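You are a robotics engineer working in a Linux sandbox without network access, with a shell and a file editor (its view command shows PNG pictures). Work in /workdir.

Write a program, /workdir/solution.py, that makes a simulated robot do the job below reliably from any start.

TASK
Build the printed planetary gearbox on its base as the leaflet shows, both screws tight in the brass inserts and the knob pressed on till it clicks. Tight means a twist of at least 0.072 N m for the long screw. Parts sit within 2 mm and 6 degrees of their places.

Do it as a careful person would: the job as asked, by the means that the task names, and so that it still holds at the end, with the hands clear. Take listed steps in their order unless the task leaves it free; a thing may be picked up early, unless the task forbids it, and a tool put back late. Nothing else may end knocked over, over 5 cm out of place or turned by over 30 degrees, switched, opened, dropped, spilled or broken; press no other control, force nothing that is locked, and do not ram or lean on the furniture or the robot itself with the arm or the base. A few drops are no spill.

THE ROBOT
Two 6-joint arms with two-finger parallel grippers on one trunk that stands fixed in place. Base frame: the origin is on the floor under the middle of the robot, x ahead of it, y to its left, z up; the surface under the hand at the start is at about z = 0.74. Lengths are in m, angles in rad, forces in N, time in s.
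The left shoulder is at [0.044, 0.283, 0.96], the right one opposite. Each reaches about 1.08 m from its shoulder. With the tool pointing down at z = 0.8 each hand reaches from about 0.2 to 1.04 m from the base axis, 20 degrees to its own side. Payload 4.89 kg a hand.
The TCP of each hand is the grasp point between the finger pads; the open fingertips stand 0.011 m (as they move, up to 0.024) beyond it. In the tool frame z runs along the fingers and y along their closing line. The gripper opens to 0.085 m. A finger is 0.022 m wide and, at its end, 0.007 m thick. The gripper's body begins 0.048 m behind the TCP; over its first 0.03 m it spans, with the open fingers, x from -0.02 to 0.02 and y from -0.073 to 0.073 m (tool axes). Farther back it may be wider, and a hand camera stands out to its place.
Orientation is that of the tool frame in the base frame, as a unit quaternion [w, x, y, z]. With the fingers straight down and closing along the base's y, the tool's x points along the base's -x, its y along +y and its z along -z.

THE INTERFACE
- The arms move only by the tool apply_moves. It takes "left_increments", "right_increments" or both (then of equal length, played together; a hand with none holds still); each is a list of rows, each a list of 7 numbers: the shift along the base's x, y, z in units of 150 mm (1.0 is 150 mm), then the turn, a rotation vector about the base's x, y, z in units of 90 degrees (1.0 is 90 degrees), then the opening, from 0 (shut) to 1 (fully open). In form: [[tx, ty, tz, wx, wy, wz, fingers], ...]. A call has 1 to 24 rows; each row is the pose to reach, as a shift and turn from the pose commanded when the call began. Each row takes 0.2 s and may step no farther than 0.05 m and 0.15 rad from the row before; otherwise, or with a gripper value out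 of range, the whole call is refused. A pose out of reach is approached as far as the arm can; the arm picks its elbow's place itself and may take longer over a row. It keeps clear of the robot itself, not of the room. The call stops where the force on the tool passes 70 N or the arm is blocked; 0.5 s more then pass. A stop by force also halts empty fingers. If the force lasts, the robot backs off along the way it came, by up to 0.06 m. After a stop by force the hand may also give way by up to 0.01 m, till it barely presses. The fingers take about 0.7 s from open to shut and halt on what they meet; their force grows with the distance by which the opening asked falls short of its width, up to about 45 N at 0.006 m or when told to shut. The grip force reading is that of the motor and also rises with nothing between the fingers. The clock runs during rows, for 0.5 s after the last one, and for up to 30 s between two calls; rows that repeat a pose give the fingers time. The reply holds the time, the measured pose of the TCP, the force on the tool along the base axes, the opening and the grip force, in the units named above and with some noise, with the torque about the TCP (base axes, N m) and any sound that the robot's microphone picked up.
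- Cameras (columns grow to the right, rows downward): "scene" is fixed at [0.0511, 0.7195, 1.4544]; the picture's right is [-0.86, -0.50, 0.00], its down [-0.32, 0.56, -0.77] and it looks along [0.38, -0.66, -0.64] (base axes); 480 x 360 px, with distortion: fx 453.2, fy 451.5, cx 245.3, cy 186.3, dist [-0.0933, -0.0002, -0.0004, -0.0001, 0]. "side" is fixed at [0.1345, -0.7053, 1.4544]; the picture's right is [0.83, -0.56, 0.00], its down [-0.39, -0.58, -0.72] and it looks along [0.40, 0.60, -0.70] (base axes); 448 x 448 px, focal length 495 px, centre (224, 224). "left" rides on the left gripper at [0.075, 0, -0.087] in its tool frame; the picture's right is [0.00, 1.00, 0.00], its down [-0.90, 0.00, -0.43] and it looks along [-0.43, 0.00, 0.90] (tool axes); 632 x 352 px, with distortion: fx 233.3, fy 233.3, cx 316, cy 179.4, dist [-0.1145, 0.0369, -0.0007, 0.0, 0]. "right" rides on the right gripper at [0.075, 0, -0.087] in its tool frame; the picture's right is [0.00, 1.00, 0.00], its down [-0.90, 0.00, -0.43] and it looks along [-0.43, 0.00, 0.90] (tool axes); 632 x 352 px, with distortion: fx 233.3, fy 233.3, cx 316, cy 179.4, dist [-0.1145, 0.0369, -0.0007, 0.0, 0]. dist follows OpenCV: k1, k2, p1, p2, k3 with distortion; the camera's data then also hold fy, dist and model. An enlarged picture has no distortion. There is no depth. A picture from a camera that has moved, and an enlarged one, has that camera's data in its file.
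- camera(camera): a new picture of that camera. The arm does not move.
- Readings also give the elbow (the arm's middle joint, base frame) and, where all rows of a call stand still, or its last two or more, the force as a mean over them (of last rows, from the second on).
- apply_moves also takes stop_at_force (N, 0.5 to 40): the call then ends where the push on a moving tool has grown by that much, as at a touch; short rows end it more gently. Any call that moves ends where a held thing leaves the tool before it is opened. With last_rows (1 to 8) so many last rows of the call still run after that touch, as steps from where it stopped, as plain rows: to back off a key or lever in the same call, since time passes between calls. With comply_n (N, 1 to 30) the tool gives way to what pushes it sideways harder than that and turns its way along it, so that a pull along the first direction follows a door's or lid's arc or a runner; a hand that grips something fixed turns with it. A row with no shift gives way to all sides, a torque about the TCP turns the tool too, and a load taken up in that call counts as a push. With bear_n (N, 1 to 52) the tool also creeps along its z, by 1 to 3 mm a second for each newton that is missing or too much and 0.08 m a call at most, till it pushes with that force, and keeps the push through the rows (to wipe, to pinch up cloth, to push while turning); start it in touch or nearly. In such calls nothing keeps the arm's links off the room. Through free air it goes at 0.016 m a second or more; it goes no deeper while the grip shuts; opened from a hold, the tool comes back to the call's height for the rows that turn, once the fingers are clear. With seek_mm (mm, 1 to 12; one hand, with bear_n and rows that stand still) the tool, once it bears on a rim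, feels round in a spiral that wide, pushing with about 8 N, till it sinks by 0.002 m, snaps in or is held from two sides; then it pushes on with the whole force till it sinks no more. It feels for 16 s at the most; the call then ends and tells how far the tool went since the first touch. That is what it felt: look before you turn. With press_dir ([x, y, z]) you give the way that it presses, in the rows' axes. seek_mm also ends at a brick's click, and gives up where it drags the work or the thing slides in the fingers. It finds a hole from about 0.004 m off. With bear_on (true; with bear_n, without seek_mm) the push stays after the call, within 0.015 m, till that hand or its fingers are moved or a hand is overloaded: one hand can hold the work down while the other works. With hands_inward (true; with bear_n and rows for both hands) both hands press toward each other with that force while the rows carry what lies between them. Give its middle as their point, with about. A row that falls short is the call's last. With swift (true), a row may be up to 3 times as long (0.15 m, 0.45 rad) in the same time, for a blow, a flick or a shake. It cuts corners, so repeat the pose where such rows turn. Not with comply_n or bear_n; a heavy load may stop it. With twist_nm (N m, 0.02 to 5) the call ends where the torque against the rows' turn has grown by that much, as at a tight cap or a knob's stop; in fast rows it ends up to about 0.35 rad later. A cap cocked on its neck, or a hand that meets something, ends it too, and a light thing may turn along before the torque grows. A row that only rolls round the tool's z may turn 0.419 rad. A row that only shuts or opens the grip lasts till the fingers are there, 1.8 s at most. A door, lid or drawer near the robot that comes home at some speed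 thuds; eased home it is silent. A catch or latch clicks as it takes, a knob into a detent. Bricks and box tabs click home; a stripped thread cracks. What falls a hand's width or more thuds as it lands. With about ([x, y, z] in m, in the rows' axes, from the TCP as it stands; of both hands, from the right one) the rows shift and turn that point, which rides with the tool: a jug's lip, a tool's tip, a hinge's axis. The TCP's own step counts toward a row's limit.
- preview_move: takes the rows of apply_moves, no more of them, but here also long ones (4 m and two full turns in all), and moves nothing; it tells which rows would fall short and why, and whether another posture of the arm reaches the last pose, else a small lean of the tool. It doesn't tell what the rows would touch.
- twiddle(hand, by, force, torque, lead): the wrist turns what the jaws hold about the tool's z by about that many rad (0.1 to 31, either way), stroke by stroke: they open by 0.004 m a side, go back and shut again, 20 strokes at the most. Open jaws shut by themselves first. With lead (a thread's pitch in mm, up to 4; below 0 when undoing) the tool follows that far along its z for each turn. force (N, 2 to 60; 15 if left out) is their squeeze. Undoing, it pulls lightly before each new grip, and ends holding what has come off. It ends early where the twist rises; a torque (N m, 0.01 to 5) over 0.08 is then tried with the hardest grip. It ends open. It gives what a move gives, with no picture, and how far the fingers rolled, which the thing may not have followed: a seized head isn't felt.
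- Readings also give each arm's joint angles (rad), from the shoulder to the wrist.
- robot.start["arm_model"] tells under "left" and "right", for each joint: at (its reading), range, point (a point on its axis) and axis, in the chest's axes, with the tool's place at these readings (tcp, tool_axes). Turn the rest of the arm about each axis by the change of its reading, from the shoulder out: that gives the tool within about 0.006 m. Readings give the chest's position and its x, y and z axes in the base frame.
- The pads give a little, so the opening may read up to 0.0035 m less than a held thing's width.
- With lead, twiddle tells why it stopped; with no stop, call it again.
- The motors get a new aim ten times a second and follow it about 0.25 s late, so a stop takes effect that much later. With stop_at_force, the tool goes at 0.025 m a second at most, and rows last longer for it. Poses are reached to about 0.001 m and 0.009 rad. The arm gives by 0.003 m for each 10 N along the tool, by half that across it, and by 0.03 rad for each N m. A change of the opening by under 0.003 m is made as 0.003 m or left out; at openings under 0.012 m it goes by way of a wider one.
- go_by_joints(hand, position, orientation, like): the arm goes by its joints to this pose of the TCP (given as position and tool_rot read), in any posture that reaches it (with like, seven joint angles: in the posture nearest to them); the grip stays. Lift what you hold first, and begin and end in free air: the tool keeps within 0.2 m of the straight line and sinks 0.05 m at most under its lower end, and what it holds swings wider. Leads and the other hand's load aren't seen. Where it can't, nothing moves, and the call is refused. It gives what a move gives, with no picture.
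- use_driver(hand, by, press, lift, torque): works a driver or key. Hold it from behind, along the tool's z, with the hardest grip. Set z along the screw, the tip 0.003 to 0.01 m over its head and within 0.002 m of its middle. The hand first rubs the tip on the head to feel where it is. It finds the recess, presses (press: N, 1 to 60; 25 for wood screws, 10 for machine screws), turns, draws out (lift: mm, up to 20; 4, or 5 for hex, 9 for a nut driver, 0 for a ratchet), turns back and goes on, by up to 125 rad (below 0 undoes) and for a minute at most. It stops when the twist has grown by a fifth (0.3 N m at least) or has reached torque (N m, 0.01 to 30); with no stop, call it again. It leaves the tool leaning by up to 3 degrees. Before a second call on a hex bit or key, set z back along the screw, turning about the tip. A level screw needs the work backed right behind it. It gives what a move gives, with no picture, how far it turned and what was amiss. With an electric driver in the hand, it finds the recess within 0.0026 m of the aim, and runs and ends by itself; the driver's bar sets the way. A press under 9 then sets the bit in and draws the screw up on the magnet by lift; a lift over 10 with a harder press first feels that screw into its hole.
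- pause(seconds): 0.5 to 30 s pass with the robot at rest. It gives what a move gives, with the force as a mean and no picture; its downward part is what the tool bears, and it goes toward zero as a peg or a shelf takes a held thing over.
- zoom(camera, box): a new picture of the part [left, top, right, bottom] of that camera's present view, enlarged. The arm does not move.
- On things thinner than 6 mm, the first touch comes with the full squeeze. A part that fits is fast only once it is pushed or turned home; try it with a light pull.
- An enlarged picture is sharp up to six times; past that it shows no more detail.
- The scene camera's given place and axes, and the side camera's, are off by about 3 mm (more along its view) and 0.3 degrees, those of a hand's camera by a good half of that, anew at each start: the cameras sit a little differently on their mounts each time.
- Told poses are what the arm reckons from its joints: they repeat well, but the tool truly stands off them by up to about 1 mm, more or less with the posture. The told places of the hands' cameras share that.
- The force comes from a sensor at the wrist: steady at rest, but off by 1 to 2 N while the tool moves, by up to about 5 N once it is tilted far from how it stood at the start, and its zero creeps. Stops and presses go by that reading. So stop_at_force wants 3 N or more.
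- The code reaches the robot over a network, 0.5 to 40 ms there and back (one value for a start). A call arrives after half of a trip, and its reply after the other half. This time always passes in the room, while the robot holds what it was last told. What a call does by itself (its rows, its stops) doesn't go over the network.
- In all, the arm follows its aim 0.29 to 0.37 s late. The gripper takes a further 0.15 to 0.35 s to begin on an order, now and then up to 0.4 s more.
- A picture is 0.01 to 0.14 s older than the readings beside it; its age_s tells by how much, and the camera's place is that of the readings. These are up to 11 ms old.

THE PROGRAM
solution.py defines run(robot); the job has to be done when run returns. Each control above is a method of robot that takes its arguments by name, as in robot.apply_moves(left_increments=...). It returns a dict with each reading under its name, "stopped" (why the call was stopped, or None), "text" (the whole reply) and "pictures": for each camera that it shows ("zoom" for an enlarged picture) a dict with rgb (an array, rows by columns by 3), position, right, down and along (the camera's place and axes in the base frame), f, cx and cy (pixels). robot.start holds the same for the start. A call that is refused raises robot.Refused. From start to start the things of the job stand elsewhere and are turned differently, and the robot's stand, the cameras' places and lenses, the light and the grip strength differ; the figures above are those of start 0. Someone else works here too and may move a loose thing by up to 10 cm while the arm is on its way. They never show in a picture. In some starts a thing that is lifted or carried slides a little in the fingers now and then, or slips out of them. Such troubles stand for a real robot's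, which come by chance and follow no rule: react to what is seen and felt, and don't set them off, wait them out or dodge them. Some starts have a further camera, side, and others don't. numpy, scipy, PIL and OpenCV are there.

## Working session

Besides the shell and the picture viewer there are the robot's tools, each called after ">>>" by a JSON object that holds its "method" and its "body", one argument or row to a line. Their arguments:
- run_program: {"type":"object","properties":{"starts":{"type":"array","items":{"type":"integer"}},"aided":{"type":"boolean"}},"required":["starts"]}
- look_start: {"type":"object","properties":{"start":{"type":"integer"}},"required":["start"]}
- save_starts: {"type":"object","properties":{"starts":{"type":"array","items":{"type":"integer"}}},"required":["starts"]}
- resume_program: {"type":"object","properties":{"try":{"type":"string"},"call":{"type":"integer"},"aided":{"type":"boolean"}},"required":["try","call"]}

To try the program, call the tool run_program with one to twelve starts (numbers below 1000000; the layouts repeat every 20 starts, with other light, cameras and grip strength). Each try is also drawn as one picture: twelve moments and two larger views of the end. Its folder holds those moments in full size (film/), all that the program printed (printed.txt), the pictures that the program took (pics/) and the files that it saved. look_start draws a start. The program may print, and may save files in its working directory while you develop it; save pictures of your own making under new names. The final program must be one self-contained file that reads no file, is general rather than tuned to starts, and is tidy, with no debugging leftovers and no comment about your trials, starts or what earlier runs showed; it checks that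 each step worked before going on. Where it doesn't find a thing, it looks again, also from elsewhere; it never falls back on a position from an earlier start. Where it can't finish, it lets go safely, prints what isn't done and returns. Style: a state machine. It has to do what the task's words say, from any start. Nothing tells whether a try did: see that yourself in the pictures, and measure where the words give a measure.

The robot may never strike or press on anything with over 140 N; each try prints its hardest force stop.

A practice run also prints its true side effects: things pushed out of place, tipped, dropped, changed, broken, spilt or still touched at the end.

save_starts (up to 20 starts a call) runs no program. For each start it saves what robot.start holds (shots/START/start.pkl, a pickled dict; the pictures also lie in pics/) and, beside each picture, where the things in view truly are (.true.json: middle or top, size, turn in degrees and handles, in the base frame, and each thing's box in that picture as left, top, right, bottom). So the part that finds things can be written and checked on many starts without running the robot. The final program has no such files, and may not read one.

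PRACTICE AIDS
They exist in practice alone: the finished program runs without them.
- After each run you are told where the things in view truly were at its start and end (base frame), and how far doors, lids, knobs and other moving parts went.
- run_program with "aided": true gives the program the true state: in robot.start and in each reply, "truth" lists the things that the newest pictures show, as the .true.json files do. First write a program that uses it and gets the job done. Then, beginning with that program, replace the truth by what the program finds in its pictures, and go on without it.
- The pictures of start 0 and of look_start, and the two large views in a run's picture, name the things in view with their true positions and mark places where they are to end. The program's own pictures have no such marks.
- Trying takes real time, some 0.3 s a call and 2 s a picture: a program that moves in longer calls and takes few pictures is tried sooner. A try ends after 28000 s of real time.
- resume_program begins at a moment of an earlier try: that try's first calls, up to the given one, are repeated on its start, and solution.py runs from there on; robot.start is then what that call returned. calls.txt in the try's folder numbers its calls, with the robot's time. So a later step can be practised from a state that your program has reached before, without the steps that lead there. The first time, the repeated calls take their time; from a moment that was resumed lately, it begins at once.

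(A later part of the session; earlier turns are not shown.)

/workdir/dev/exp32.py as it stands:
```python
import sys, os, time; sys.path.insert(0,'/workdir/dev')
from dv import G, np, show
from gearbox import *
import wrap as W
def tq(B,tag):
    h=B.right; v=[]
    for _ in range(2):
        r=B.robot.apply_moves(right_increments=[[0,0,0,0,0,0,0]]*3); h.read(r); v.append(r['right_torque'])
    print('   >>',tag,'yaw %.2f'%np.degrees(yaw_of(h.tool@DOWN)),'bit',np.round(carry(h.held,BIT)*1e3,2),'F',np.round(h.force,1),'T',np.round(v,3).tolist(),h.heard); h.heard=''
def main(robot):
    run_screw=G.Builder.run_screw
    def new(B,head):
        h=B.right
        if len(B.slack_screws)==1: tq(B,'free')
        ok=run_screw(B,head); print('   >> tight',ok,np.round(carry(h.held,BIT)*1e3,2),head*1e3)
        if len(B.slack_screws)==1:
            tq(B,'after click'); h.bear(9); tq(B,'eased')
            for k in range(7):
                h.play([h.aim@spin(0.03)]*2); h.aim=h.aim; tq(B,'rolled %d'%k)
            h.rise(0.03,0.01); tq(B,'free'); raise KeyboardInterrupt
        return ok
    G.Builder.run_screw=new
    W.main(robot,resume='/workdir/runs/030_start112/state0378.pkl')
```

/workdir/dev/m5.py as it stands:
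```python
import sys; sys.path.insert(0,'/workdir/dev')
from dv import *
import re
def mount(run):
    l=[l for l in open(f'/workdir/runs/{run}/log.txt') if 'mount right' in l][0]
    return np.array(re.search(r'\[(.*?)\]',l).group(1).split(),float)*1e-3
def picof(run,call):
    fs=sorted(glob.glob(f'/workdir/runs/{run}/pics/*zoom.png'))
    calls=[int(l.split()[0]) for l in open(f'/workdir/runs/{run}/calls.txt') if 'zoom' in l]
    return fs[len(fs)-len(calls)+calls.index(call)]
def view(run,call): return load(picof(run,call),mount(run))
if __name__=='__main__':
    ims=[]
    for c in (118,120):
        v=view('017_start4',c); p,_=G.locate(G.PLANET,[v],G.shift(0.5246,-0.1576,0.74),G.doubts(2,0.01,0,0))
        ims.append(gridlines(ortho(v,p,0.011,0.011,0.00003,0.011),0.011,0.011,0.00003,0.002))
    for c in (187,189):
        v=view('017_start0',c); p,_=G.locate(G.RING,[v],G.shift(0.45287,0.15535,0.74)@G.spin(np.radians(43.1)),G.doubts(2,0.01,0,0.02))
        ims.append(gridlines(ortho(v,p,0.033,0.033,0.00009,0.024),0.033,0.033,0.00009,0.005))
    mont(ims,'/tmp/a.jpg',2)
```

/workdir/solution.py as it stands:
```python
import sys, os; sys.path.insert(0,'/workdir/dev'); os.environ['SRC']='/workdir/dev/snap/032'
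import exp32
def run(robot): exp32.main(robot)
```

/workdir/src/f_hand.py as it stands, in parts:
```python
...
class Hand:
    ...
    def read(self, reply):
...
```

```bash
cd /workdir && sed -n 300,600p src/j_build.py
```

```text
            if kind is PLANET:
                self.measure_carrier(view)
            elif kind in (RING, COVER):
                drift = self.dowel_drift(view)
        self.goal = min(self.turns_at(step), key=lambda goal: np.linalg.norm(goal - self.goal))
        self.entrance = shift(*drift, step.entry + 3 * MM) @ self.goal
        return "insert"

    def turned(self, tool, angle):
        """A tool pose, turned about the axis of the part that is held."""
        pivot = pose((tool @ self.hand.grasp)[:3, 3])
        return pivot @ spin(angle) @ inverse(pivot) @ tool

    def insert(self):
        """Lowers the part. Where it is stopped, it is eased in or lifted a little and tried close by."""
        hand, step = self.hand, self.step
        above = self.entrance @ inverse(hand.grasp)
        hand.go(shift(z=max((hand.aim - above)[2, 3], 0)) @ above, step=0.02)
        if not hand.go(above, step=5 * MM, stop_at_force=5):
            raise Trouble("it met something on the way down")
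        hand.settle(above, hand.grasp[:3, 3], 0.35 * MM)
        depth = self.early - (5 * MM if self.early == 0 or step.press else 2 * MM)
        home = aim = shift(*(hand.aim - above)[:2, 3], depth) @ self.goal @ inverse(hand.grasp)
        for attempt in range(PECKS):
            hand.go(aim, step=1.5 * MM, stop_at_force=5)
            enough = min(self.early + (1.3 + attempt) * MM, step.slack)
            if (hand.held - self.goal)[2, 3] < (step.slack + 0.15 * MM * attempt if step.press else enough):
                return "release"
            if step.press and attempt % 2 == 0:
                hand.bear(10, 4)
                hand.go(hand.tool)
            elif step.twist and attempt % 2 == 0:
                leaning = shift(z=(hand.tool - aim)[2, 3] - 1 * MM) @ aim
                hand.play([self.turned(leaning, step.twist * np.sin(t)) for t in np.linspace(0, 2 * np.pi, 24)])
            else:
                hand.rise(3 * MM)
                angle, radius = 2.4 * attempt + self.troubles, (0.7 + 0.08 * attempt) * (1 + self.troubles / 5) * MM
                aim = shift(radius * np.cos(angle), radius * np.sin(angle)) @ self.turned(home, np.sin(2 * attempt) / 70)
                hand.go(shift(z=(hand.aim - aim)[2, 3]) @ aim)
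        raise Trouble("it does not go in")

    def let_go(self, place):
        hand = self.hand
        hand.load.place, hand.load = place, None
        hand.set_fingers(free_width(self.part.kind))
        hand.rise(0.03, 8 * MM)

    def release(self):
        self.let_go(self.goal)
        return "press" if self.step.press else "check"

    def press(self):
        """Pushes the part home with the fingertips. A bearing that rests on its pocket's rim is stirred by its shaft."""
        hand, part = self.hand, self.part
        hand.opening = 12.5 * MM
        down = pointing_down(part.top + UP * tip_length(hand.opening), hand.heading(hand.aim))
        hand.go(shift(z=0.03) @ down, shift(z=9 * MM) @ down, step=8 * MM)
        for radius in (1.5 * MM, 2.2 * MM, None):
            hand.go(shift(z=-5 * MM) @ down, step=1.5 * MM, stop_at_force=5)
            hand.bear(self.step.press)
            if part.kind is KNOB and "snap" not in hand.heard:
                hand.bear(50)
            if part.kind is KNOB or radius is None or (hand.tool - down)[2, 3] < 1.4 * MM:
                break
            hand.go(shift(z=6.5 * MM) @ down, step=4 * MM)
            if self.built:
                hand.set_fingers(0)
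                hand.stir(radius)
                hand.set_fingers(12.5 * MM)
        hand.go(shift(z=0.03) @ down, step=0.01)
        return "check"

    def check(self):
        """Makes sure that the part is home, from other sides too if the first look leaves a doubt."""
        hand, part, kind = self.hand, self.part, self.part.kind
        margin, blinds = 0.65 * kind.width + 0.015, self.blinds()
        play = 5 if kind is DRIVER else 1   # the driver may lean in its block
        doubt = doubts(0.3 * play ** 2, 3, 0.02, 0.3 if kind.period else 0)
        hand.rise(0.03)
        views = [hand.look(part.top, margin, blinds)]
        for yaw in (0.8, -0.8, None):
            place, share, _ = locate(kind, views, part.place, doubt, 2 * MM * play)
            is_low = abs((place - part.place)[2, 3]) < 1.6 * MM * play
            is_plain = len(views) > 1 or apart(place, part.place) < MM * play   # one view may take height for shift
            if share > 0.6 * kind.sure and is_low and is_plain and tilt_of(place) < 0.07:
                break
            if yaw is None:
                part.lost = True
                raise Trouble("it does not sit in its place")
            views.append(self.look_at(part.top, yaw, margin, 0.0, blinds))
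            doubt[:2] = 1 * MM * play
        if kind in (*CARRIERS, DRIVER):
            part.place = upright(place @ pose(kind.middle)) @ pose(-kind.middle)
        if kind is DRIVER:
            return "check_screws"
        if kind is SCREW:
            self.slack_screws.append(part)
        self.loose.remove(part)
        self.built.append(part)
        return "advance"

    def advance(self):
        self.index, self.troubles, self.failed = self.index + 1, 0, []
        self.left.heard = self.right.heard = ""
        return "choose"

    def lower_to(self, place, early=0.0):
        """Stands the held part at a pose and lets it go, unless something is in the way."""
        hand = self.hand
        tool = shift(z=early) @ place @ inverse(hand.grasp)
        self.hover(hand, shift(z=0.02) @ tool)
        hand.go(shift(z=-2 * MM) @ tool, step=3 * MM, stop_at_force=4)
        if (hand.tool - tool)[2, 3] > 0.015:
            raise Trouble("there is something in the way")
        self.let_go(place)

    def set_down(self):
        """Puts the part on a free spot to be gripped anew: a rod lying, any other as upright as the hand can."""
        hand, part = self.hand, self.part
        frame = hand.grasp @ spin(np.arctan2(-hand.grasp[1, 0], hand.grasp[1, 1]))
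        leaning = np.arctan2(-frame[2, 0], -frame[2, 2])
        tilts = np.arange(0, abs(leaning) + 0.01, 0.15) if part.kind.stands else [np.pi / 2]
        goals = [spin(yaw) @ lean(np.copysign(tilt, leaning)) @ inverse(frame) @ hand.grasp
                 for tilt in tilts for yaw in np.arange(12) * np.pi / 6]
        goals = [shift(z=TABLE - carry(goal, part.kind.hull)[:, 2].min()) @ goal for goal in goals]
        options = [self.best_goal([shift(*spot[:2]) @ goal for goal in goals], 5 * MM, lambda goal: 9 * tilt_of(goal))
                   for spot in self.relief().free_spots((0.42, 0.05 * hand.side), 4)]
        _, goal, early = min(enumerate(options), key=lambda option: option[0] + option[1][0])[1]
        if goal is None:
            raise Trouble("there is no place to put it down")
        self.lower_to(goal, early)
        part.lost, self.troubles = tilt_of(goal) > 0.2, self.troubles + 1
        return "choose" if self.troubles < PATIENCE else "give_up"

    # ------------------------------------------------------------ tightening

    def withdraw_driver(self):
        hand = self.right
        self.hover(hand, shift(z=0.1) @ self.part.place @ inverse(hand.grasp))

    def steady(self):
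        """Stands the left hand's shut fingers on the base plate, so that the driver cannot spin the gearbox."""
        hand, relief, options = self.left, self.relief(), []
        toward = unit((hand.shoulder - self.base.top) * (1, 1, 0) + (0, 0.3, 0))
        spots = carry(self.base.place, [(x * MM, y * MM, 0.01) for x in (-49, 49) for y in (-24, 0, 24)])
        for spot, heading, angle in itertools.product(spots, np.arange(24) * np.pi / 12, (0.5, 0.6, 0.75)):
            tool = pose(spot) @ spin(heading) @ lean(-angle) @ DOWN @ shift(-0.011, 0, -tip_length(0))
            away, handy = -spin(heading)[:3, 0] @ (spot - self.base.top), -spin(heading)[:3, 0] @ toward
            if away > 0.02 and handy > 0.2 and hand.reaches(drawn_back(tool, 0.06)) and relief.allows(hand, tool):
                cost = relief.cramp(hand, shift(z=2 * MM) @ tool, 0) + self.distrust(hand, tool)
                options.append((cost - 40 * away - 4 * handy + 3 * abs(angle - 0.6), tool))
        if not options:
            raise Trouble("the left hand cannot hold the base")
        tool, hand.opening = min(options, key=lambda option: option[0])[1], FULL_WIDTH
        stance = inverse(self.base.place) @ tool
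        self.withdraw_driver()
        self.steadying = True
        self.failed.append((hand, tool))
        self.hover(hand, drawn_back(tool, 0.06))
        self.measure_stack(hand)
        tool, hand.opening = self.base.place @ stance, 0
        if hand.go(drawn_back(tool, 0.01), shift(z=0.01) @ tool, step=0.01, stop_at_force=6):
            hand.go(shift(z=-5 * MM) @ tool, step=2 * MM, stop_at_force=5)
        if np.linalg.norm((hand.tool - tool)[:3, 3]) > 4 * MM:
            raise Trouble("the left hand did not get to the base plate")
        self.failed.pop()
        hand.bear(22, bear_on=True)
        return "drive"

    def stop_steadying(self):
        if self.steadying:
            hand = self.left
            if self.right.load:
                self.withdraw_driver()
            hand.go(shift(z=0.01) @ hand.tool, drawn_back(hand.tool, 0.06), step=0.01)
            self.park(hand)
            self.steadying = False

    def run_screw(self, head):
        """Sets the bit in the recess and pushes, which starts the driver. Returns whether its clutch has clicked."""
        hand = self.right
        hand.go(shift(z=-0.015) @ hand.aim, step=1.5 * MM, stop_at_force=4)
        hand.bear(6)
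        hand.heard = ""
        if carry(hand.held, BIT)[2] > head[2] - 1.2 * MM:   # it stands on the head, so the recess must be felt for
            hand.go(shift(z=5 * MM) @ hand.tool)
            hand.read(self.robot.use_driver(hand=hand.name, by=60, press=14, lift=4, torque=0.3))
            hand.aim = hand.tool
            return "click" in hand.heard
        for force in (13, 14, 14, 14, 16, 18):
            hand.bear(force)
            if "click" in hand.heard:
                return carry(hand.held, BIT)[2] < head[2] - THREAD
        return False

    def drive(self):
        """Tightens a screw. The driver's camera side is turned away from the hand that steadies."""
        hand, screw = self.right, self.slack_screws[0]
        bearing = spin(yaw_of(pointing_down((0, 0, 0), np.pi / 2) @ hand.grasp)) @ pose(-BIT)
        self.hover(hand, pose(screw.top + UP * 0.03) @ bearing @ inverse(hand.grasp))
        hand.measure_grasp()
        self.measure_stack(hand)
        found = locate(SCREW, [hand.look_past(screw.top, 0.025)], screw.place, doubts(1, 0.3), 2 * MM, SCREW_HEAD)
        head = carry(found.place, UP * SCREW.height) if found.share > SCREW.sure else screw.top
        above = pose(head + UP * 5 * MM) @ bearing @ inverse(hand.grasp)
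        if not hand.go(shift(z=0.02) @ above, above, step=5 * MM, stop_at_force=6):
            raise Trouble("the bit met something")
        hand.settle(above, carry(hand.grasp, BIT), 0.4 * MM)
        is_tight = self.run_screw(head)
        hand.rise(0.03, 0.01)
        if not is_tight:
            raise Trouble("the driver did not run the screw tight")
        self.slack_screws.remove(screw)
        if not self.slack_screws:
            self.stop_steadying()
        return "carry"

    def check_screws(self):
        """Makes sure, in slanting views from two sides, that both heads have come down on the cover."""
        screws, blinds = [thing for thing in self.built if thing.kind is SCREW], [self.last(COVER).blind]
        self.hand.opening, views = FULL_WIDTH, []
        for yaw in (0.8, -0.8):
            self.look_at(self.last(SUN).top, yaw, 0.04, -0.01)
            self.measure_stack(self.hand)
            views.append([self.hand.look(screw.top, 0.02, blinds) for screw in screws])
        for screw, sights in zip(screws, zip(*views)):
            raised, sunk = (fit(SCREW_HEAD, sights, shift(z=-depth) @ screw.place, doubts(0.5, 0.7))
                            for depth in (0, THREAD))
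            if raised.beats(sunk) and screw not in self.slack_screws:
                self.slack_screws.append(screw)
        if self.slack_screws:
            raise Trouble("a screw is not down")
        return "advance"

    # ------------------------------------------------------------ when things go wrong, and the end

    def back_off(self):
        """Gets the hands out of touch with the work."""
        hand, step = self.hand, self.step
        self.left.rest()
        self.right.rest()
        if hand.load:
            hand.rise(max(TABLE + step.seat + step.entry + 5 * MM - hand.held[2, 3], 0), 4 * MM)
        else:
            hand.set_fingers(max(hand.opening, grip_width(step.kind)))
            hand.go(hand.aim @ shift(z=-0.04), step=0.01)
        self.stop_steadying()

    def recover(self):
        if self.first_survey is None:
            return "survey"
        self.back_off()
        if self.base.lost:
            self.find_stack()
        if self.hand.load:
            return "set_down" if self.troubles % 3 == 0 and self.part.kind.stands else "carry"
        return "choose"

    def give_up(self):
        """Puts what is held back where it came from, or else on a free spot."""
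        if self.troubles > PATIENCE + 3:
            return "report"
        if self.first_survey is not None:
            self.back_off()
        if self.hand.load and self.troubles > PATIENCE:
            return "set_down"
        if self.hand.load:
            self.lower_to(self.part.place)
        return "finish"

    def finish(self):
        self.park(self.hand)
        return "report"

    def report(self):
        left = [step.name for step in STEPS[self.index:]]
        print("Not done: " + "; ".join(left) if left else "The gearbox is built.")


def run(robot):
    Builder(robot).run()
```

```bash
cd /workdir && ls runs/030_start112 | head -30; head -c 1500 runs/030_start112/calls.txt; echo; cat tools/ends.py tools/tr.sh; nproc; free -g
```

```text
calls.txt
film
film.png
fits0.jpg
fits1.jpg
fits2.jpg
fits3.jpg
fits4.jpg
fits5.jpg
fits6.jpg
log.txt
pics
printed.txt
room45.pkl
solution.py
state0000.pkl
state0045.pkl
state0054.pkl
state0057.pkl
state0060.pkl
state0062.pkl
state0066.pkl
state0068.pkl
state0070.pkl
state0079.pkl
state0082.pkl
state0086.pkl
state0088.pkl
state0090.pkl
state0099.pkl
1 1.5 s apply_moves
2 7.0 s apply_moves
3 8.3 s apply_moves
4 9.8 s apply_moves
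5 9.8 s zoom
6 12.2 s apply_moves
7 12.2 s zoom
8 14.7 s apply_moves
9 14.7 s zoom
10 17.0 s apply_moves
11 17.0 s zoom
12 19.3 s apply_moves
13 19.4 s zoom
14 21.4 s apply_moves
15 21.5 s zoom
16 24.0 s apply_moves
17 24.0 s zoom
18 26.3 s apply_moves
19 26.3 s zoom
20 43.7 s apply_moves
21 43.7 s zoom
22 45.6 s apply_moves
23 45.6 s zoom
24 62.3 s apply_moves
25 62.4 s zoom
26 64.5 s apply_moves
27 64.5 s zoom
28 67.6 s apply_moves
29 67.7 s zoom
30 70.8 s apply_moves
31 70.8 s zoom
32 76.0 s apply_moves
33 76.0 s zoom
34 111.5 s apply_moves
35 117.4 s apply_moves
36 119.5 s apply_moves
37 119.5 s zoom
38 121.8 s apply_moves
39 121.9 s zoom
40 125.0 s apply_moves
41 125.0 s zoom
42 128.2 s apply_moves
43 128.2 s zoom
44 133.3 s apply_moves
45 133.3 s zoom
46 139.1 s apply_moves
47 139.1 s zoom
48 141.0 s apply_moves
49 141.0 s zoom
50 142.9 s apply_moves
51 144.6 s apply_moves
52 146.1 s apply_moves
53 148.4 s apply_moves
54 148.4 s zoom
55 152.7 s apply_moves
56 152.7 s zoom
57 152.9 s zoom
58 154.6 s apply_moves
59 157.5 s apply_moves
60 159.5 s apply_moves
61 161.0 s apply_moves
62 162.9 s apply_moves
63 164.8 s apply_moves
64 167.4 s apply_moves
65 169.7 s apply_moves
66 171.6 s apply_moves
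67 173.1 s apply_moves
68 173.1 s zoom
69 178.9 s apply_moves
70 181.0 s apply_moves
71 186.2 s apply_moves
72 186.2 s zoom
73 188.1 s apply_moves
74 188.1 s zoom
75 190.1 s apply_moves
76 192.7 s apply_m
"""the last pictures of the gearbox in each run: screws (side views) and knob"""
import sys; sys.path.insert(0,'/workdir/dev')
from m5 import *
ims=[];lab=[]
for r in sys.argv[1:]:
    fs=sorted(glob.glob(f'/workdir/runs/{r}/pics/*zoom.png'))
    L=open(f'/workdir/runs/{r}/log.txt').read()
    import re
    c=[int(x) for x in re.findall(r'== check_screws .*? call (\d+)',L)]
    zs=[int(l.split()[0]) for l in open(f'/workdir/runs/{r}/calls.txt') if 'zoom' in l]
    a=[z for z in zs if c and z>c[-1]]
    for z in a[1:2]+a[5:6]+zs[-1:]: ims.append(cv2.imread(picof(r,z))[:,140:492]); lab.append('%s %d'%(r[9:],z))
mont(ims,'/workdir/v/a.jpg',6,0.8,lab)
#!/bin/bash
# troubles only
for r in "$@"; do echo "--- $r"; awk '/^==/ {last=$0} /^[a-zA-Z]/ && !/^\/|^END/ {print substr(last,1,70) " >> " $0}' /workdir/runs/$r/log.txt | sed 's/the screws tightened and the driver back in its block/DRV/g; s/\[[^]]*\] //; s/ real.* >>/ >>/' | cut -c1-150; done
2
               total        used        free      shared  buff/cache   available
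Mem:               3           0           2           0           0           3
Swap:              0           0           0
```

```bash
cd /workdir && cat src/*.py > solution.py && cp solution.py dev/snap/033.txt && python -c "
import ast,sys
ast.parse(open('solution.py').read()); import solution; print('ok')" && awk 'length>120' solution.py | wc -l && cat dev/drops.py
```

```text
ok
9
"""practice of the recovery: the part of one step is let fall on purpose on its way"""
import sys,os; sys.path.insert(0,'/workdir/dev')
import wrap as W
from dv import G,np
def main(robot,plan,**kw):
    N=int(os.getcwd().split('start')[-1]); first,drops,last=plan[N]
    drops=dict(drops); carry=G.Builder.carry; survey=G.Builder.survey
    def new_survey(B):
        out=survey(B); B.index=first; return out
    def new_carry(B):
        if B.index in drops:
            f=drops.pop(B.index); h=B.hand
            goal=G.shift(*(B.seat_of(B.step)-h.held)[:2,3]*f)@h.aim
            B.hover(h,goal); print('DROP at',W.show(h.held))
            keep,load=h.opening,h.load; h.load=None; h.set_fingers(h.width+0.008); h.load=load; h.set_fingers(keep)
        return carry(B)
    G.Builder.survey=new_survey; G.Builder.carry=new_carry
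    W.main(robot,stop=lambda B,name:B.index>last,**kw)
```

>>> {"method": "run_program", "body": {
  "starts": [116,117,118,119,120,121,122,123]
}}

```text
start 116: the program ran to its end; ended at 989 s after 539 calls; force stops 1, the hardest at 70 N; side effects: none; picture: runs/033_start116/film.png
truly, at the start (base frame, m): gearbox base middle [0.498, -0.016, 0.755], turned 52.0 degrees; planet gear middle [0.45, 0.092, 0.746], turned -90.0 degrees; planet gear middle [0.41, 0.096, 0.746], turned -86.0 degrees; planet gear middle [0.308, 0.157, 0.746], turned 126.0 degrees; planet gear middle [0.446, -0.16, 0.746], turned 113.0 degrees; planet gear middle [0.332, -0.194, 0.746], turned -107.0 degrees; planet gear middle [0.248, 0.151, 0.746], turned 30.0 degrees; ball bearing middle [0.255, -0.086, 0.756], turned -86.0 degrees; ball bearing middle [0.311, -0.082, 0.756], turned -86.0 degrees; output carrier middle [0.549, -0.434, 0.757], turned 12.0 degrees; middle carrier middle [0.232, -0.315, 0.756], turned -90.0 degrees; sun gear middle [0.487, -0.359, 0.761], turned -73.0 degrees; dowel pin middle [0.377, -0.293, 0.785], turned -99.0 degrees; dowel pin middle [0.372, -0.328, 0.785], turned -99.0 degrees; ring gear middle [0.259, -0.178, 0.752], turned -78.0 degrees; ring gear middle [0.521, 0.155, 0.752], turned 7.0 degrees
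truly, at the end (base frame, m): gearbox base middle [0.497, -0.011, 0.755], turned 42.0 degrees; planet gear middle [0.486, -0.02, 0.808], turned -31.0 degrees; planet gear middle [0.512, -0.01, 0.787], turned -109.0 degrees; planet gear middle [0.511, -0.015, 0.808], turned 84.0 degrees; planet gear middle [0.49, -0.024, 0.787], turned 161.0 degrees; planet gear middle [0.489, 0.002, 0.787], turned -137.0 degrees; planet gear middle [0.494, 0.005, 0.808], turned -63.0 degrees; ball bearing middle [0.497, -0.01, 0.825], turned -100.0 degrees; ball bearing middle [0.497, -0.011, 0.769], turned -102.0 degrees; output carrier middle [0.497, -0.011, 0.774], turned 3.0 degrees; middle carrier middle [0.497, -0.01, 0.797], turned -20.0 degrees; sun gear middle [0.498, -0.01, 0.823], turned -80.0 degrees; dowel pin middle [0.499, 0.021, 0.789], turned -104.0 degrees; dowel pin middle [0.495, -0.043, 0.789], turned -119.0 degrees; ring gear middle [0.498, -0.011, 0.806], turned -138.0 degrees; ring gear middle [0.497, -0.011, 0.782], turned -49.0 degrees
The gearbox is built.

start 117: the program ran to its end; ended at 1145 s after 604 calls; force stops 0; side effects: none; picture: runs/033_start117/film.png
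truly, at the start (base frame, m): gearbox base middle [0.417, -0.054, 0.755], turned -169.0 degrees; planet gear middle [0.567, -0.063, 0.746], turned 90.0 degrees; planet gear middle [0.521, 0.16, 0.746], turned -144.0 degrees; planet gear middle [0.367, 0.331, 0.746], turned -5.0 degrees; planet gear middle [0.447, 0.044, 0.746], turned -27.0 degrees; planet gear middle [0.321, 0.209, 0.746], turned 139.0 degrees; planet gear middle [0.336, 0.093, 0.746], turned 160.0 degrees; ball bearing middle [0.402, 0.107, 0.756], turned -90.0 degrees; ball bearing middle [0.458, 0.107, 0.756], turned -90.0 degrees; output carrier middle [0.456, -0.375, 0.757], turned -72.0 degrees; middle carrier middle [0.641, 0.013, 0.756], turned 68.0 degrees; sun gear middle [0.35, -0.321, 0.761], turned -47.0 degrees; dowel pin middle [0.435, -0.147, 0.785], turned -88.0 degrees; dowel pin middle [0.436, -0.182, 0.785], turned -88.0 degrees; ring gear middle [0.61, 0.104, 0.752], turned -11.0 degrees; ring gear middle [0.545, 0.297, 0.752], turned -102.0 degrees
truly, at the end (base frame, m): gearbox base middle [0.417, -0.056, 0.755], turned -170.0 degrees; planet gear middle [0.422, -0.071, 0.787], turned -173.0 degrees; planet gear middle [0.402, -0.053, 0.787], turned -174.0 degrees; planet gear middle [0.428, -0.068, 0.808], turned -44.0 degrees; planet gear middle [0.427, -0.045, 0.787], turned 10.0 degrees; planet gear middle [0.403, -0.06, 0.808], turned 167.0 degrees; planet gear middle [0.422, -0.042, 0.808], turned 171.0 degrees; ball bearing middle [0.417, -0.057, 0.825], turned -95.0 degrees; ball bearing middle [0.417, -0.056, 0.769], turned -95.0 degrees; middle carrier middle [0.418, -0.057, 0.797], turned 72.0 degrees; dowel pin middle [0.435, -0.031, 0.789], turned -92.0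 degrees; dowel pin middle [0.399, -0.082, 0.789], turned -91.0 degrees; ring gear middle [0.417, -0.057, 0.782], turned 10.0 degrees; ring gear middle [0.417, -0.057, 0.806], turned -80.0 degrees; gearbox cover middle [0.417, -0.057, 0.822], turned -81.0 degrees; long screw middle [0.391, -0.038, 0.797], turned -56.0 degrees
the middle carrier: the fingers did not close on it
the screws tightened and the driver back in its block: the block is not where it was
The gearbox is built.

start 118: the program ran to its end; ended at 987 s after 548 calls; force stops 0; side effects: none; picture: runs/033_start118/film.png
truly, at the start (base frame, m): gearbox base middle [0.49, -0.07, 0.755], turned -90.0 degrees; planet gear middle [0.635, -0.061, 0.746], turned 3.0 degrees; planet gear middle [0.495, 0.026, 0.746], turned -126.0 degrees; planet gear middle [0.558, 0.072, 0.746], turned -101.0 degrees; planet gear middle [0.333, 0.014, 0.746], turned -172.0 degrees; planet gear middle [0.682, -0.088, 0.746], turned -83.0 degrees; planet gear middle [0.326, -0.036, 0.746], turned -6.0 degrees; ball bearing middle [0.402, 0.057, 0.756], turned -90.0 degrees; ball bearing middle [0.458, 0.057, 0.756], turned -90.0 degrees; output carrier middle [0.647, -0.355, 0.757], turned -155.0 degrees; middle carrier middle [0.578, -0.129, 0.756], turned -47.0 degrees; sun gear middle [0.698, -0.146, 0.761], turned 92.0 degrees; dowel pin middle [0.436, -0.17, 0.785], turned -76.0 degrees; dowel pin middle [0.445, -0.204, 0.785], turned -76.0 degrees; ring gear middle [0.645, 0.056, 0.752], turned -147.0 degrees; ring gear middle [0.569, 0.246, 0.752], turned -172.0 degrees
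truly, at the end (base frame, m): gearbox base middle [0.489, -0.069, 0.755], turned -91.0 degrees; planet gear middle [0.497, -0.056, 0.808], turned 52.0 degrees; planet gear middle [0.496, -0.082, 0.808], turned -132.0 degrees; planet gear middle [0.493, -0.054, 0.787], turned -43.0 degrees; planet gear middle [0.474, -0.068, 0.808], turned -41.0 degrees; ball bearing middle [0.489, -0.069, 0.825], turned -92.0 degrees; ball bearing middle [0.489, -0.069, 0.769], turned -87.0 degrees; output carrier middle [0.489, -0.069, 0.774], turned -164.0 degrees; middle carrier middle [0.489, -0.068, 0.797], turned -63.0 degrees; sun gear middle [0.489, -0.069, 0.823], turned 78.0 degrees; dowel pin middle [0.467, -0.046, 0.789], turned -78.0 degrees; dowel pin middle [0.511, -0.092, 0.789], turned -80.0 degrees; ring gear middle [0.489, -0.069, 0.806], turned 179.0 degrees; ring gear middle [0.489, -0.069, 0.782], turned 179.0 degrees; gearbox cover middle [0.489, -0.069, 0.822], turned -91.0 degrees; long screw middle [0.466, -0.091, 0.797], turned 77.0 degrees
The gearbox is built.

start 119: the program ran to its end; ended at 967 s after 549 calls; force stops 0; side effects: none; picture: runs/033_start119/film.png
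truly, at the start (base frame, m): gearbox base middle [0.423, 0.017, 0.755], turned 173.0 degrees; planet gear middle [0.395, 0.146, 0.752], turned -25.0 degrees; planet gear middle [0.284, 0.12, 0.746], turned 161.0 degrees; planet gear middle [0.471, 0.168, 0.746], turned -99.0 degrees; planet gear middle [0.273, -0.046, 0.746], turned 49.0 degrees; planet gear middle [0.489, 0.273, 0.746], turned -156.0 degrees; planet gear middle [0.533, -0.043, 0.746], turned 144.0 degrees; ball bearing middle [0.352, 0.107, 0.756], turned -90.0 degrees; ball bearing middle [0.408, 0.107, 0.756], turned -90.0 degrees; output carrier middle [0.42, -0.171, 0.757], turned -138.0 degrees; middle carrier middle [0.432, -0.26, 0.756], turned -10.0 degrees; sun gear middle [0.622, -0.146, 0.761], turned 54.0 degrees; dowel pin middle [0.353, -0.148, 0.785], turned -100.0 degrees; dowel pin middle [0.347, -0.183, 0.785], turned -100.0 degrees; ring gear middle [0.588, 0.134, 0.752], turned 173.0 degrees; ring gear middle [0.563, 0.259, 0.752], turned 113.0 degrees
truly, at the end (base frame, m): gearbox base middle [0.427, 0.018, 0.755], turned 170.0 degrees; planet gear middle [0.431, 0.033, 0.808], turned -139.0 degrees; planet gear middle [0.442, 0.014, 0.787], turned -101.0 degrees; planet gear middle [0.424, 0.033, 0.787], turned -4.0 degrees; planet gear middle [0.414, 0.014, 0.808], turned -112.0 degrees; planet gear middle [0.417, 0.008, 0.787], turned 77.0 degrees; ball bearing middle [0.427, 0.018, 0.769], turned -93.0 degrees; ball bearing middle [0.428, 0.019, 0.825], turned -95.0 degrees; output carrier middle [0.428, 0.018, 0.774], turned -137.0 degrees; middle carrier middle [0.428, 0.018, 0.797], turned 79.0 degrees; sun gear middle [0.428, 0.019, 0.823], turned 75.0 degrees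; dowel pin middle [0.401, 0.0, 0.789], turned -111.0 degrees; ring gear middle [0.427, 0.018, 0.782], turned 170.0 degrees; ring gear middle [0.427, 0.018, 0.806], turned 80.0 degrees; gearbox cover middle [0.428, 0.019, 0.822], turned -100.0 degrees; long screw middle [0.446, -0.008, 0.797], turned -24.0 degrees
The gearbox is built.

start 120: the program ran to its end; ended at 1084 s after 600 calls; force stops 0; side effects: none; picture: runs/033_start120/film.png
truly, at the start (base frame, m): gearbox base middle [0.396, -0.002, 0.755], turned -109.0 degrees; planet gear middle [0.419, 0.369, 0.746], turned -156.0 degrees; planet gear middle [0.328, 0.325, 0.746], turned -124.0 degrees; planet gear middle [0.216, 0.142, 0.746], turned -154.0 degrees; planet gear middle [0.554, -0.005, 0.746], turned -128.0 degrees; planet gear middle [0.492, -0.028, 0.746], turned -65.0 degrees; planet gear middle [0.237, -0.007, 0.746], turned 8.0 degrees; ball bearing middle [0.302, 0.107, 0.756], turned -90.0 degrees; ball bearing middle [0.358, 0.107, 0.756], turned -90.0 degrees; output carrier middle [0.256, -0.088, 0.757], turned 56.0 degrees; middle carrier middle [0.532, -0.257, 0.756], turned -15.0 degrees; sun gear middle [0.454, -0.277, 0.761], turned -143.0 degrees; dowel pin middle [0.321, -0.17, 0.785], turned -81.0 degrees; dowel pin middle [0.326, -0.204, 0.785], turned -81.0 degrees; ring gear middle [0.454, 0.155, 0.752], turned 43.0 degrees; ring gear middle [0.516, 0.252, 0.752], turned -31.0 degrees
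truly, at the end (base frame, m): gearbox base middle [0.397, -0.002, 0.755], turned -110.0 degrees; planet gear middle [0.386, -0.012, 0.808], turned -97.0 degrees; planet gear middle [0.411, -0.007, 0.808], turned -65.0 degrees; planet gear middle [0.405, 0.01, 0.787], turned -65.0 degrees; planet gear middle [0.381, -0.001, 0.787], turned -95.0 degrees; planet gear middle [0.403, -0.015, 0.787], turned -95.0 degrees; planet gear middle [0.395, 0.013, 0.808], turned -60.0 degrees; ball bearing middle [0.397, -0.002, 0.825], turned -109.0 degrees; ball bearing middle [0.396, -0.002, 0.769], turned -97.0 degrees; output carrier middle [0.396, -0.002, 0.774], turned 55.0 degrees; middle carrier middle [0.397, -0.002, 0.797], turned -20.0 degrees; sun gear middle [0.398, -0.002, 0.823], turned -141.0 degrees; dowel pin middle [0.383, 0.027, 0.789], turned -99.0 degrees; dowel pin middle [0.41, -0.031, 0.789], turned -77.0 degrees; ring gear middle [0.397, -0.002, 0.806], turned 70.0 degrees; ring gear middle [0.397, -0.002, 0.782], turned -20.0 degrees
planet 3 of stage 2: the fingers did not close on it
planet 3 of stage 2: the hand did not get out of the way
The gearbox is built.

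start 121: the program ran to its end; ended at 969 s after 542 calls; force stops 0; side effects: none; picture: runs/033_start121/film.png
truly, at the start (base frame, m): gearbox base middle [0.39, -0.07, 0.755], turned -90.0 degrees; planet gear middle [0.319, 0.028, 0.746], turned -18.0 degrees; planet gear middle [0.429, 0.105, 0.746], turned 45.0 degrees; planet gear middle [0.522, -0.063, 0.746], turned -59.0 degrees; planet gear middle [0.391, 0.033, 0.746], turned 33.0 degrees; planet gear middle [0.537, 0.251, 0.746], turned 150.0 degrees; planet gear middle [0.469, -0.079, 0.746], turned 107.0 degrees; ball bearing middle [0.302, 0.088, 0.756], turned -79.0 degrees; ball bearing middle [0.357, 0.099, 0.756], turned -79.0 degrees; output carrier middle [0.286, -0.184, 0.754], turned 108.0 degrees; middle carrier middle [0.287, -0.449, 0.756], turned 32.0 degrees; sun gear middle [0.51, -0.135, 0.761], turned 29.0 degrees; dowel pin middle [0.327, -0.224, 0.785], turned -88.0 degrees; dowel pin middle [0.329, -0.259, 0.785], turned -88.0 degrees; ring gear middle [0.276, -0.105, 0.752], turned -6.0 degrees; ring gear middle [0.443, 0.182, 0.752], turned 117.0 degrees
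truly, at the end (base frame, m): gearbox base middle [0.391, -0.071, 0.755], turned -91.0 degrees; planet gear middle [0.406, -0.073, 0.787], turned 2.0 degrees; planet gear middle [0.386, -0.057, 0.787], turned 0.0 degrees; planet gear middle [0.384, -0.058, 0.808], turned -101.0 degrees; planet gear middle [0.406, -0.073, 0.808], turned -37.0 degrees; planet gear middle [0.382, -0.084, 0.808], turned -158.0 degrees; planet gear middle [0.382, -0.083, 0.787], turned -178.0 degrees; ball bearing middle [0.391, -0.072, 0.825], turned -92.0 degrees; ball bearing middle [0.391, -0.071, 0.769], turned -77.0 degrees; output carrier middle [0.391, -0.071, 0.774], turned -9.0 degrees; middle carrier middle [0.391, -0.072, 0.797], turned -4.0 degrees; sun gear middle [0.391, -0.072, 0.823], turned 45.0 degrees; dowel pin middle [0.369, -0.048, 0.789], turned -90.0 degrees; dowel pin middle [0.413, -0.094, 0.789], turned -92.0 degrees; ring gear middle [0.391, -0.071, 0.806], turned -91.0 degrees; ring gear middle [0.391, -0.071, 0.782], turned 89.0 degrees
The gearbox is built.

start 122: the program ran to its end; ended at 1006 s after 577 calls; force stops 0; side effects: none; picture: runs/033_start122/film.png
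truly, at the start (base frame, m): gearbox base middle [0.434, -0.063, 0.755], turned -88.0 degrees; planet gear middle [0.507, 0.213, 0.746], turned -86.0 degrees; planet gear middle [0.546, -0.03, 0.746], turned -20.0 degrees; planet gear middle [0.351, -0.084, 0.746], turned 0.0 degrees; planet gear middle [0.389, 0.114, 0.752], turned -167.0 degrees; planet gear middle [0.284, 0.005, 0.746], turned -84.0 degrees; planet gear middle [0.496, 0.262, 0.746], turned -11.0 degrees; ball bearing middle [0.355, 0.047, 0.756], turned -96.0 degrees; ball bearing middle [0.41, 0.04, 0.756], turned -96.0 degrees; output carrier middle [0.601, -0.046, 0.757], turned 56.0 degrees; middle carrier middle [0.303, -0.044, 0.756], turned 179.0 degrees; sun gear middle [0.435, -0.289, 0.761], turned -51.0 degrees; dowel pin middle [0.386, -0.171, 0.785], turned -90.0 degrees; dowel pin middle [0.387, -0.206, 0.785], turned -90.0 degrees; ring gear middle [0.545, 0.038, 0.752], turned 86.0 degrees; ring gear middle [0.306, 0.261, 0.752], turned -33.0 degrees
truly, at the end (base frame, m): gearbox base middle [0.434, -0.065, 0.755], turned -90.0 degrees; planet gear middle [0.42, -0.059, 0.808], turned -90.0 degrees; planet gear middle [0.419, -0.063, 0.787], turned -6.0 degrees; planet gear middle [0.44, -0.078, 0.787], turned -65.0 degrees; planet gear middle [0.443, -0.052, 0.787], turned -98.0 degrees; planet gear middle [0.445, -0.054, 0.808], turned -106.0 degrees; planet gear middle [0.436, -0.079, 0.808], turned -92.0 degrees; ball bearing middle [0.435, -0.064, 0.825], turned -92.0 degrees; ball bearing middle [0.434, -0.065, 0.769], turned -97.0 degrees; output carrier middle [0.434, -0.065, 0.774], turned 54.0 degrees; middle carrier middle [0.434, -0.064, 0.797], turned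 160.0 degrees; sun gear middle [0.435, -0.064, 0.823], turned -60.0 degrees; dowel pin middle [0.412, -0.042, 0.789], turned -102.0 degrees; dowel pin middle [0.456, -0.087, 0.789], turned -80.0 degrees; ring gear middle [0.434, -0.065, 0.782], turned 89.0 degrees; ring gear middle [0.434, -0.065, 0.806], turned -1.0 degrees
planet 3 of stage 2: it met something on the way down
planet 3 of stage 2: it met something on the way down
planet 3 of stage 2: it met something on the way down
The gearbox is built.

start 123: the program ran to its end; ended at 1188 s after 685 calls; force stops 1, the hardest at 70 N; side effects: none; picture: runs/033_start123/film.png
truly, at the start (base frame, m): gearbox base middle [0.538, 0.03, 0.755], turned -8.0 degrees; planet gear middle [0.567, 0.125, 0.746], turned 79.0 degrees; planet gear middle [0.457, 0.162, 0.746], turned -92.0 degrees; planet gear middle [0.44, 0.226, 0.746], turned -101.0 degrees; planet gear middle [0.456, 0.354, 0.746], turned 102.0 degrees; planet gear middle [0.315, 0.359, 0.746], turned -38.0 degrees; planet gear middle [0.422, 0.004, 0.746], turned -35.0 degrees; ball bearing middle [0.284, 0.145, 0.756], turned -98.0 degrees; ball bearing middle [0.34, 0.137, 0.756], turned -98.0 degrees; output carrier middle [0.476, -0.111, 0.757], turned 149.0 degrees; middle carrier middle [0.305, -0.191, 0.756], turned -81.0 degrees; sun gear middle [0.572, -0.218, 0.761], turned -151.0 degrees; dowel pin middle [0.388, -0.048, 0.785], turned -81.0 degrees; dowel pin middle [0.394, -0.083, 0.785], turned -81.0 degrees; ring gear middle [0.341, 0.025, 0.752], turned 11.0 degrees; ring gear middle [0.603, 0.344, 0.752], turned 167.0 degrees
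truly, at the end (base frame, m): gearbox base middle [0.516, 0.023, 0.755], turned -57.0 degrees; planet gear middle [0.531, 0.019, 0.787], turned 58.0 degrees; planet gear middle [0.505, 0.013, 0.787], turned 151.0 degrees; planet gear middle [0.512, 0.038, 0.787], turned -98.0 degrees; planet gear middle [0.532, 0.025, 0.808], turned 93.0 degrees; planet gear middle [0.509, 0.036, 0.808], turned 114.0 degrees; planet gear middle [0.51, 0.011, 0.808], turned -99.0 degrees; ball bearing middle [0.517, 0.023, 0.825], turned -133.0 degrees; ball bearing middle [0.516, 0.023, 0.769], turned -133.0 degrees; output carrier middle [0.516, 0.023, 0.774], turned 104.0 degrees; middle carrier middle [0.517, 0.024, 0.797], turned -116.0 degrees; sun gear middle [0.517, 0.024, 0.823], turned 178.0 degrees; dowel pin middle [0.485, 0.03, 0.789], turned -136.0 degrees; dowel pin middle [0.548, 0.016, 0.789], turned -114.0 degrees; ring gear middle [0.516, 0.023, 0.806], turned -57.0 degrees; ring gear middle [0.516, 0.023, 0.782], turned 123.0 degrees
planet 3 of stage 2: it does not go in
planet 3 of stage 2: it does not go in
the screws tightened and the driver back in its block: the gearbox is not where it was
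The gearbox is built.
```

```bash
cd /workdir; cat runs/033_start123/printed.txt; grep -v -E "^[0-9]+ [0-9.]+ s (apply_moves|zoom)$" runs/033_start123/calls.txt | head -40; echo; grep -v -E "^[0-9]+ [0-9.]+ s (apply_moves|zoom)$" runs/033_start116/calls.txt | head; ls runs/033_start123 runs/033_start123/film; ls runs/033_start123/pics | head -5; cat tools/p.py; sed -n 1,60p dev/m5.py
```

```text
planet 3 of stage 2: it does not go in
planet 3 of stage 2: it does not go in
the screws tightened and the driver back in its block: the gearbox is not where it was
The gearbox is built.
342 595.2 s pause
343 596.3 s pause
381 649.1 s pause
382 650.1 s pause
608 1053.3 s pause
609 1054.4 s pause
680 1178.7 s pause

runs/033_start123:
calls.txt
film
film.png
pics
printed.txt
solution.py

runs/033_start123/film:
00_0s.png
01_55s.png
02_111s.png
03_158s.png
04_221s.png
05_277s.png
06_389s.png
07_483s.png
08_664s.png
09_914s.png
10_1014s.png
11_1188s.png
000_left.json
000_left.png
000_right.json
000_right.png
000_scene.json
import sys; sys.path.insert(0,'/workdir/dev')
from m5 import *
run=sys.argv[1]; calls=list(map(int,sys.argv[2:]))
mont([picof(run,c) for c in calls],'/workdir/v/a.jpg',2,1,calls)
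import sys; sys.path.insert(0,'/workdir/dev')
from dv import *
import re
def mount(run):
    l=[l for l in open(f'/workdir/runs/{run}/log.txt') if 'mount right' in l][0]
    return np.array(re.search(r'\[(.*?)\]',l).group(1).split(),float)*1e-3
def picof(run,call):
    fs=sorted(glob.glob(f'/workdir/runs/{run}/pics/*zoom.png'))
    calls=[int(l.split()[0]) for l in open(f'/workdir/runs/{run}/calls.txt') if 'zoom' in l]
    return fs[len(fs)-len(calls)+calls.index(call)]
def view(run,call): return load(picof(run,call),mount(run))
if __name__=='__main__':
    ims=[]
    for c in (118,120):
        v=view('017_start4',c); p,_=G.locate(G.PLANET,[v],G.shift(0.5246,-0.1576,0.74),G.doubts(2,0.01,0,0))
        ims.append(gridlines(ortho(v,p,0.011,0.011,0.00003,0.011),0.011,0.011,0.00003,0.002))
    for c in (187,189):
        v=view('017_start0',c); p,_=G.locate(G.RING,[v],G.shift(0.45287,0.15535,0.74)@G.spin(np.radians(43.1)),G.doubts(2,0.01,0,0.02))
        ims.append(gridlines(ortho(v,p,0.033,0.033,0.00009,0.024),0.033,0.033,0.00009,0.005))
    mont(ims,'/tmp/a.jpg',2)
```

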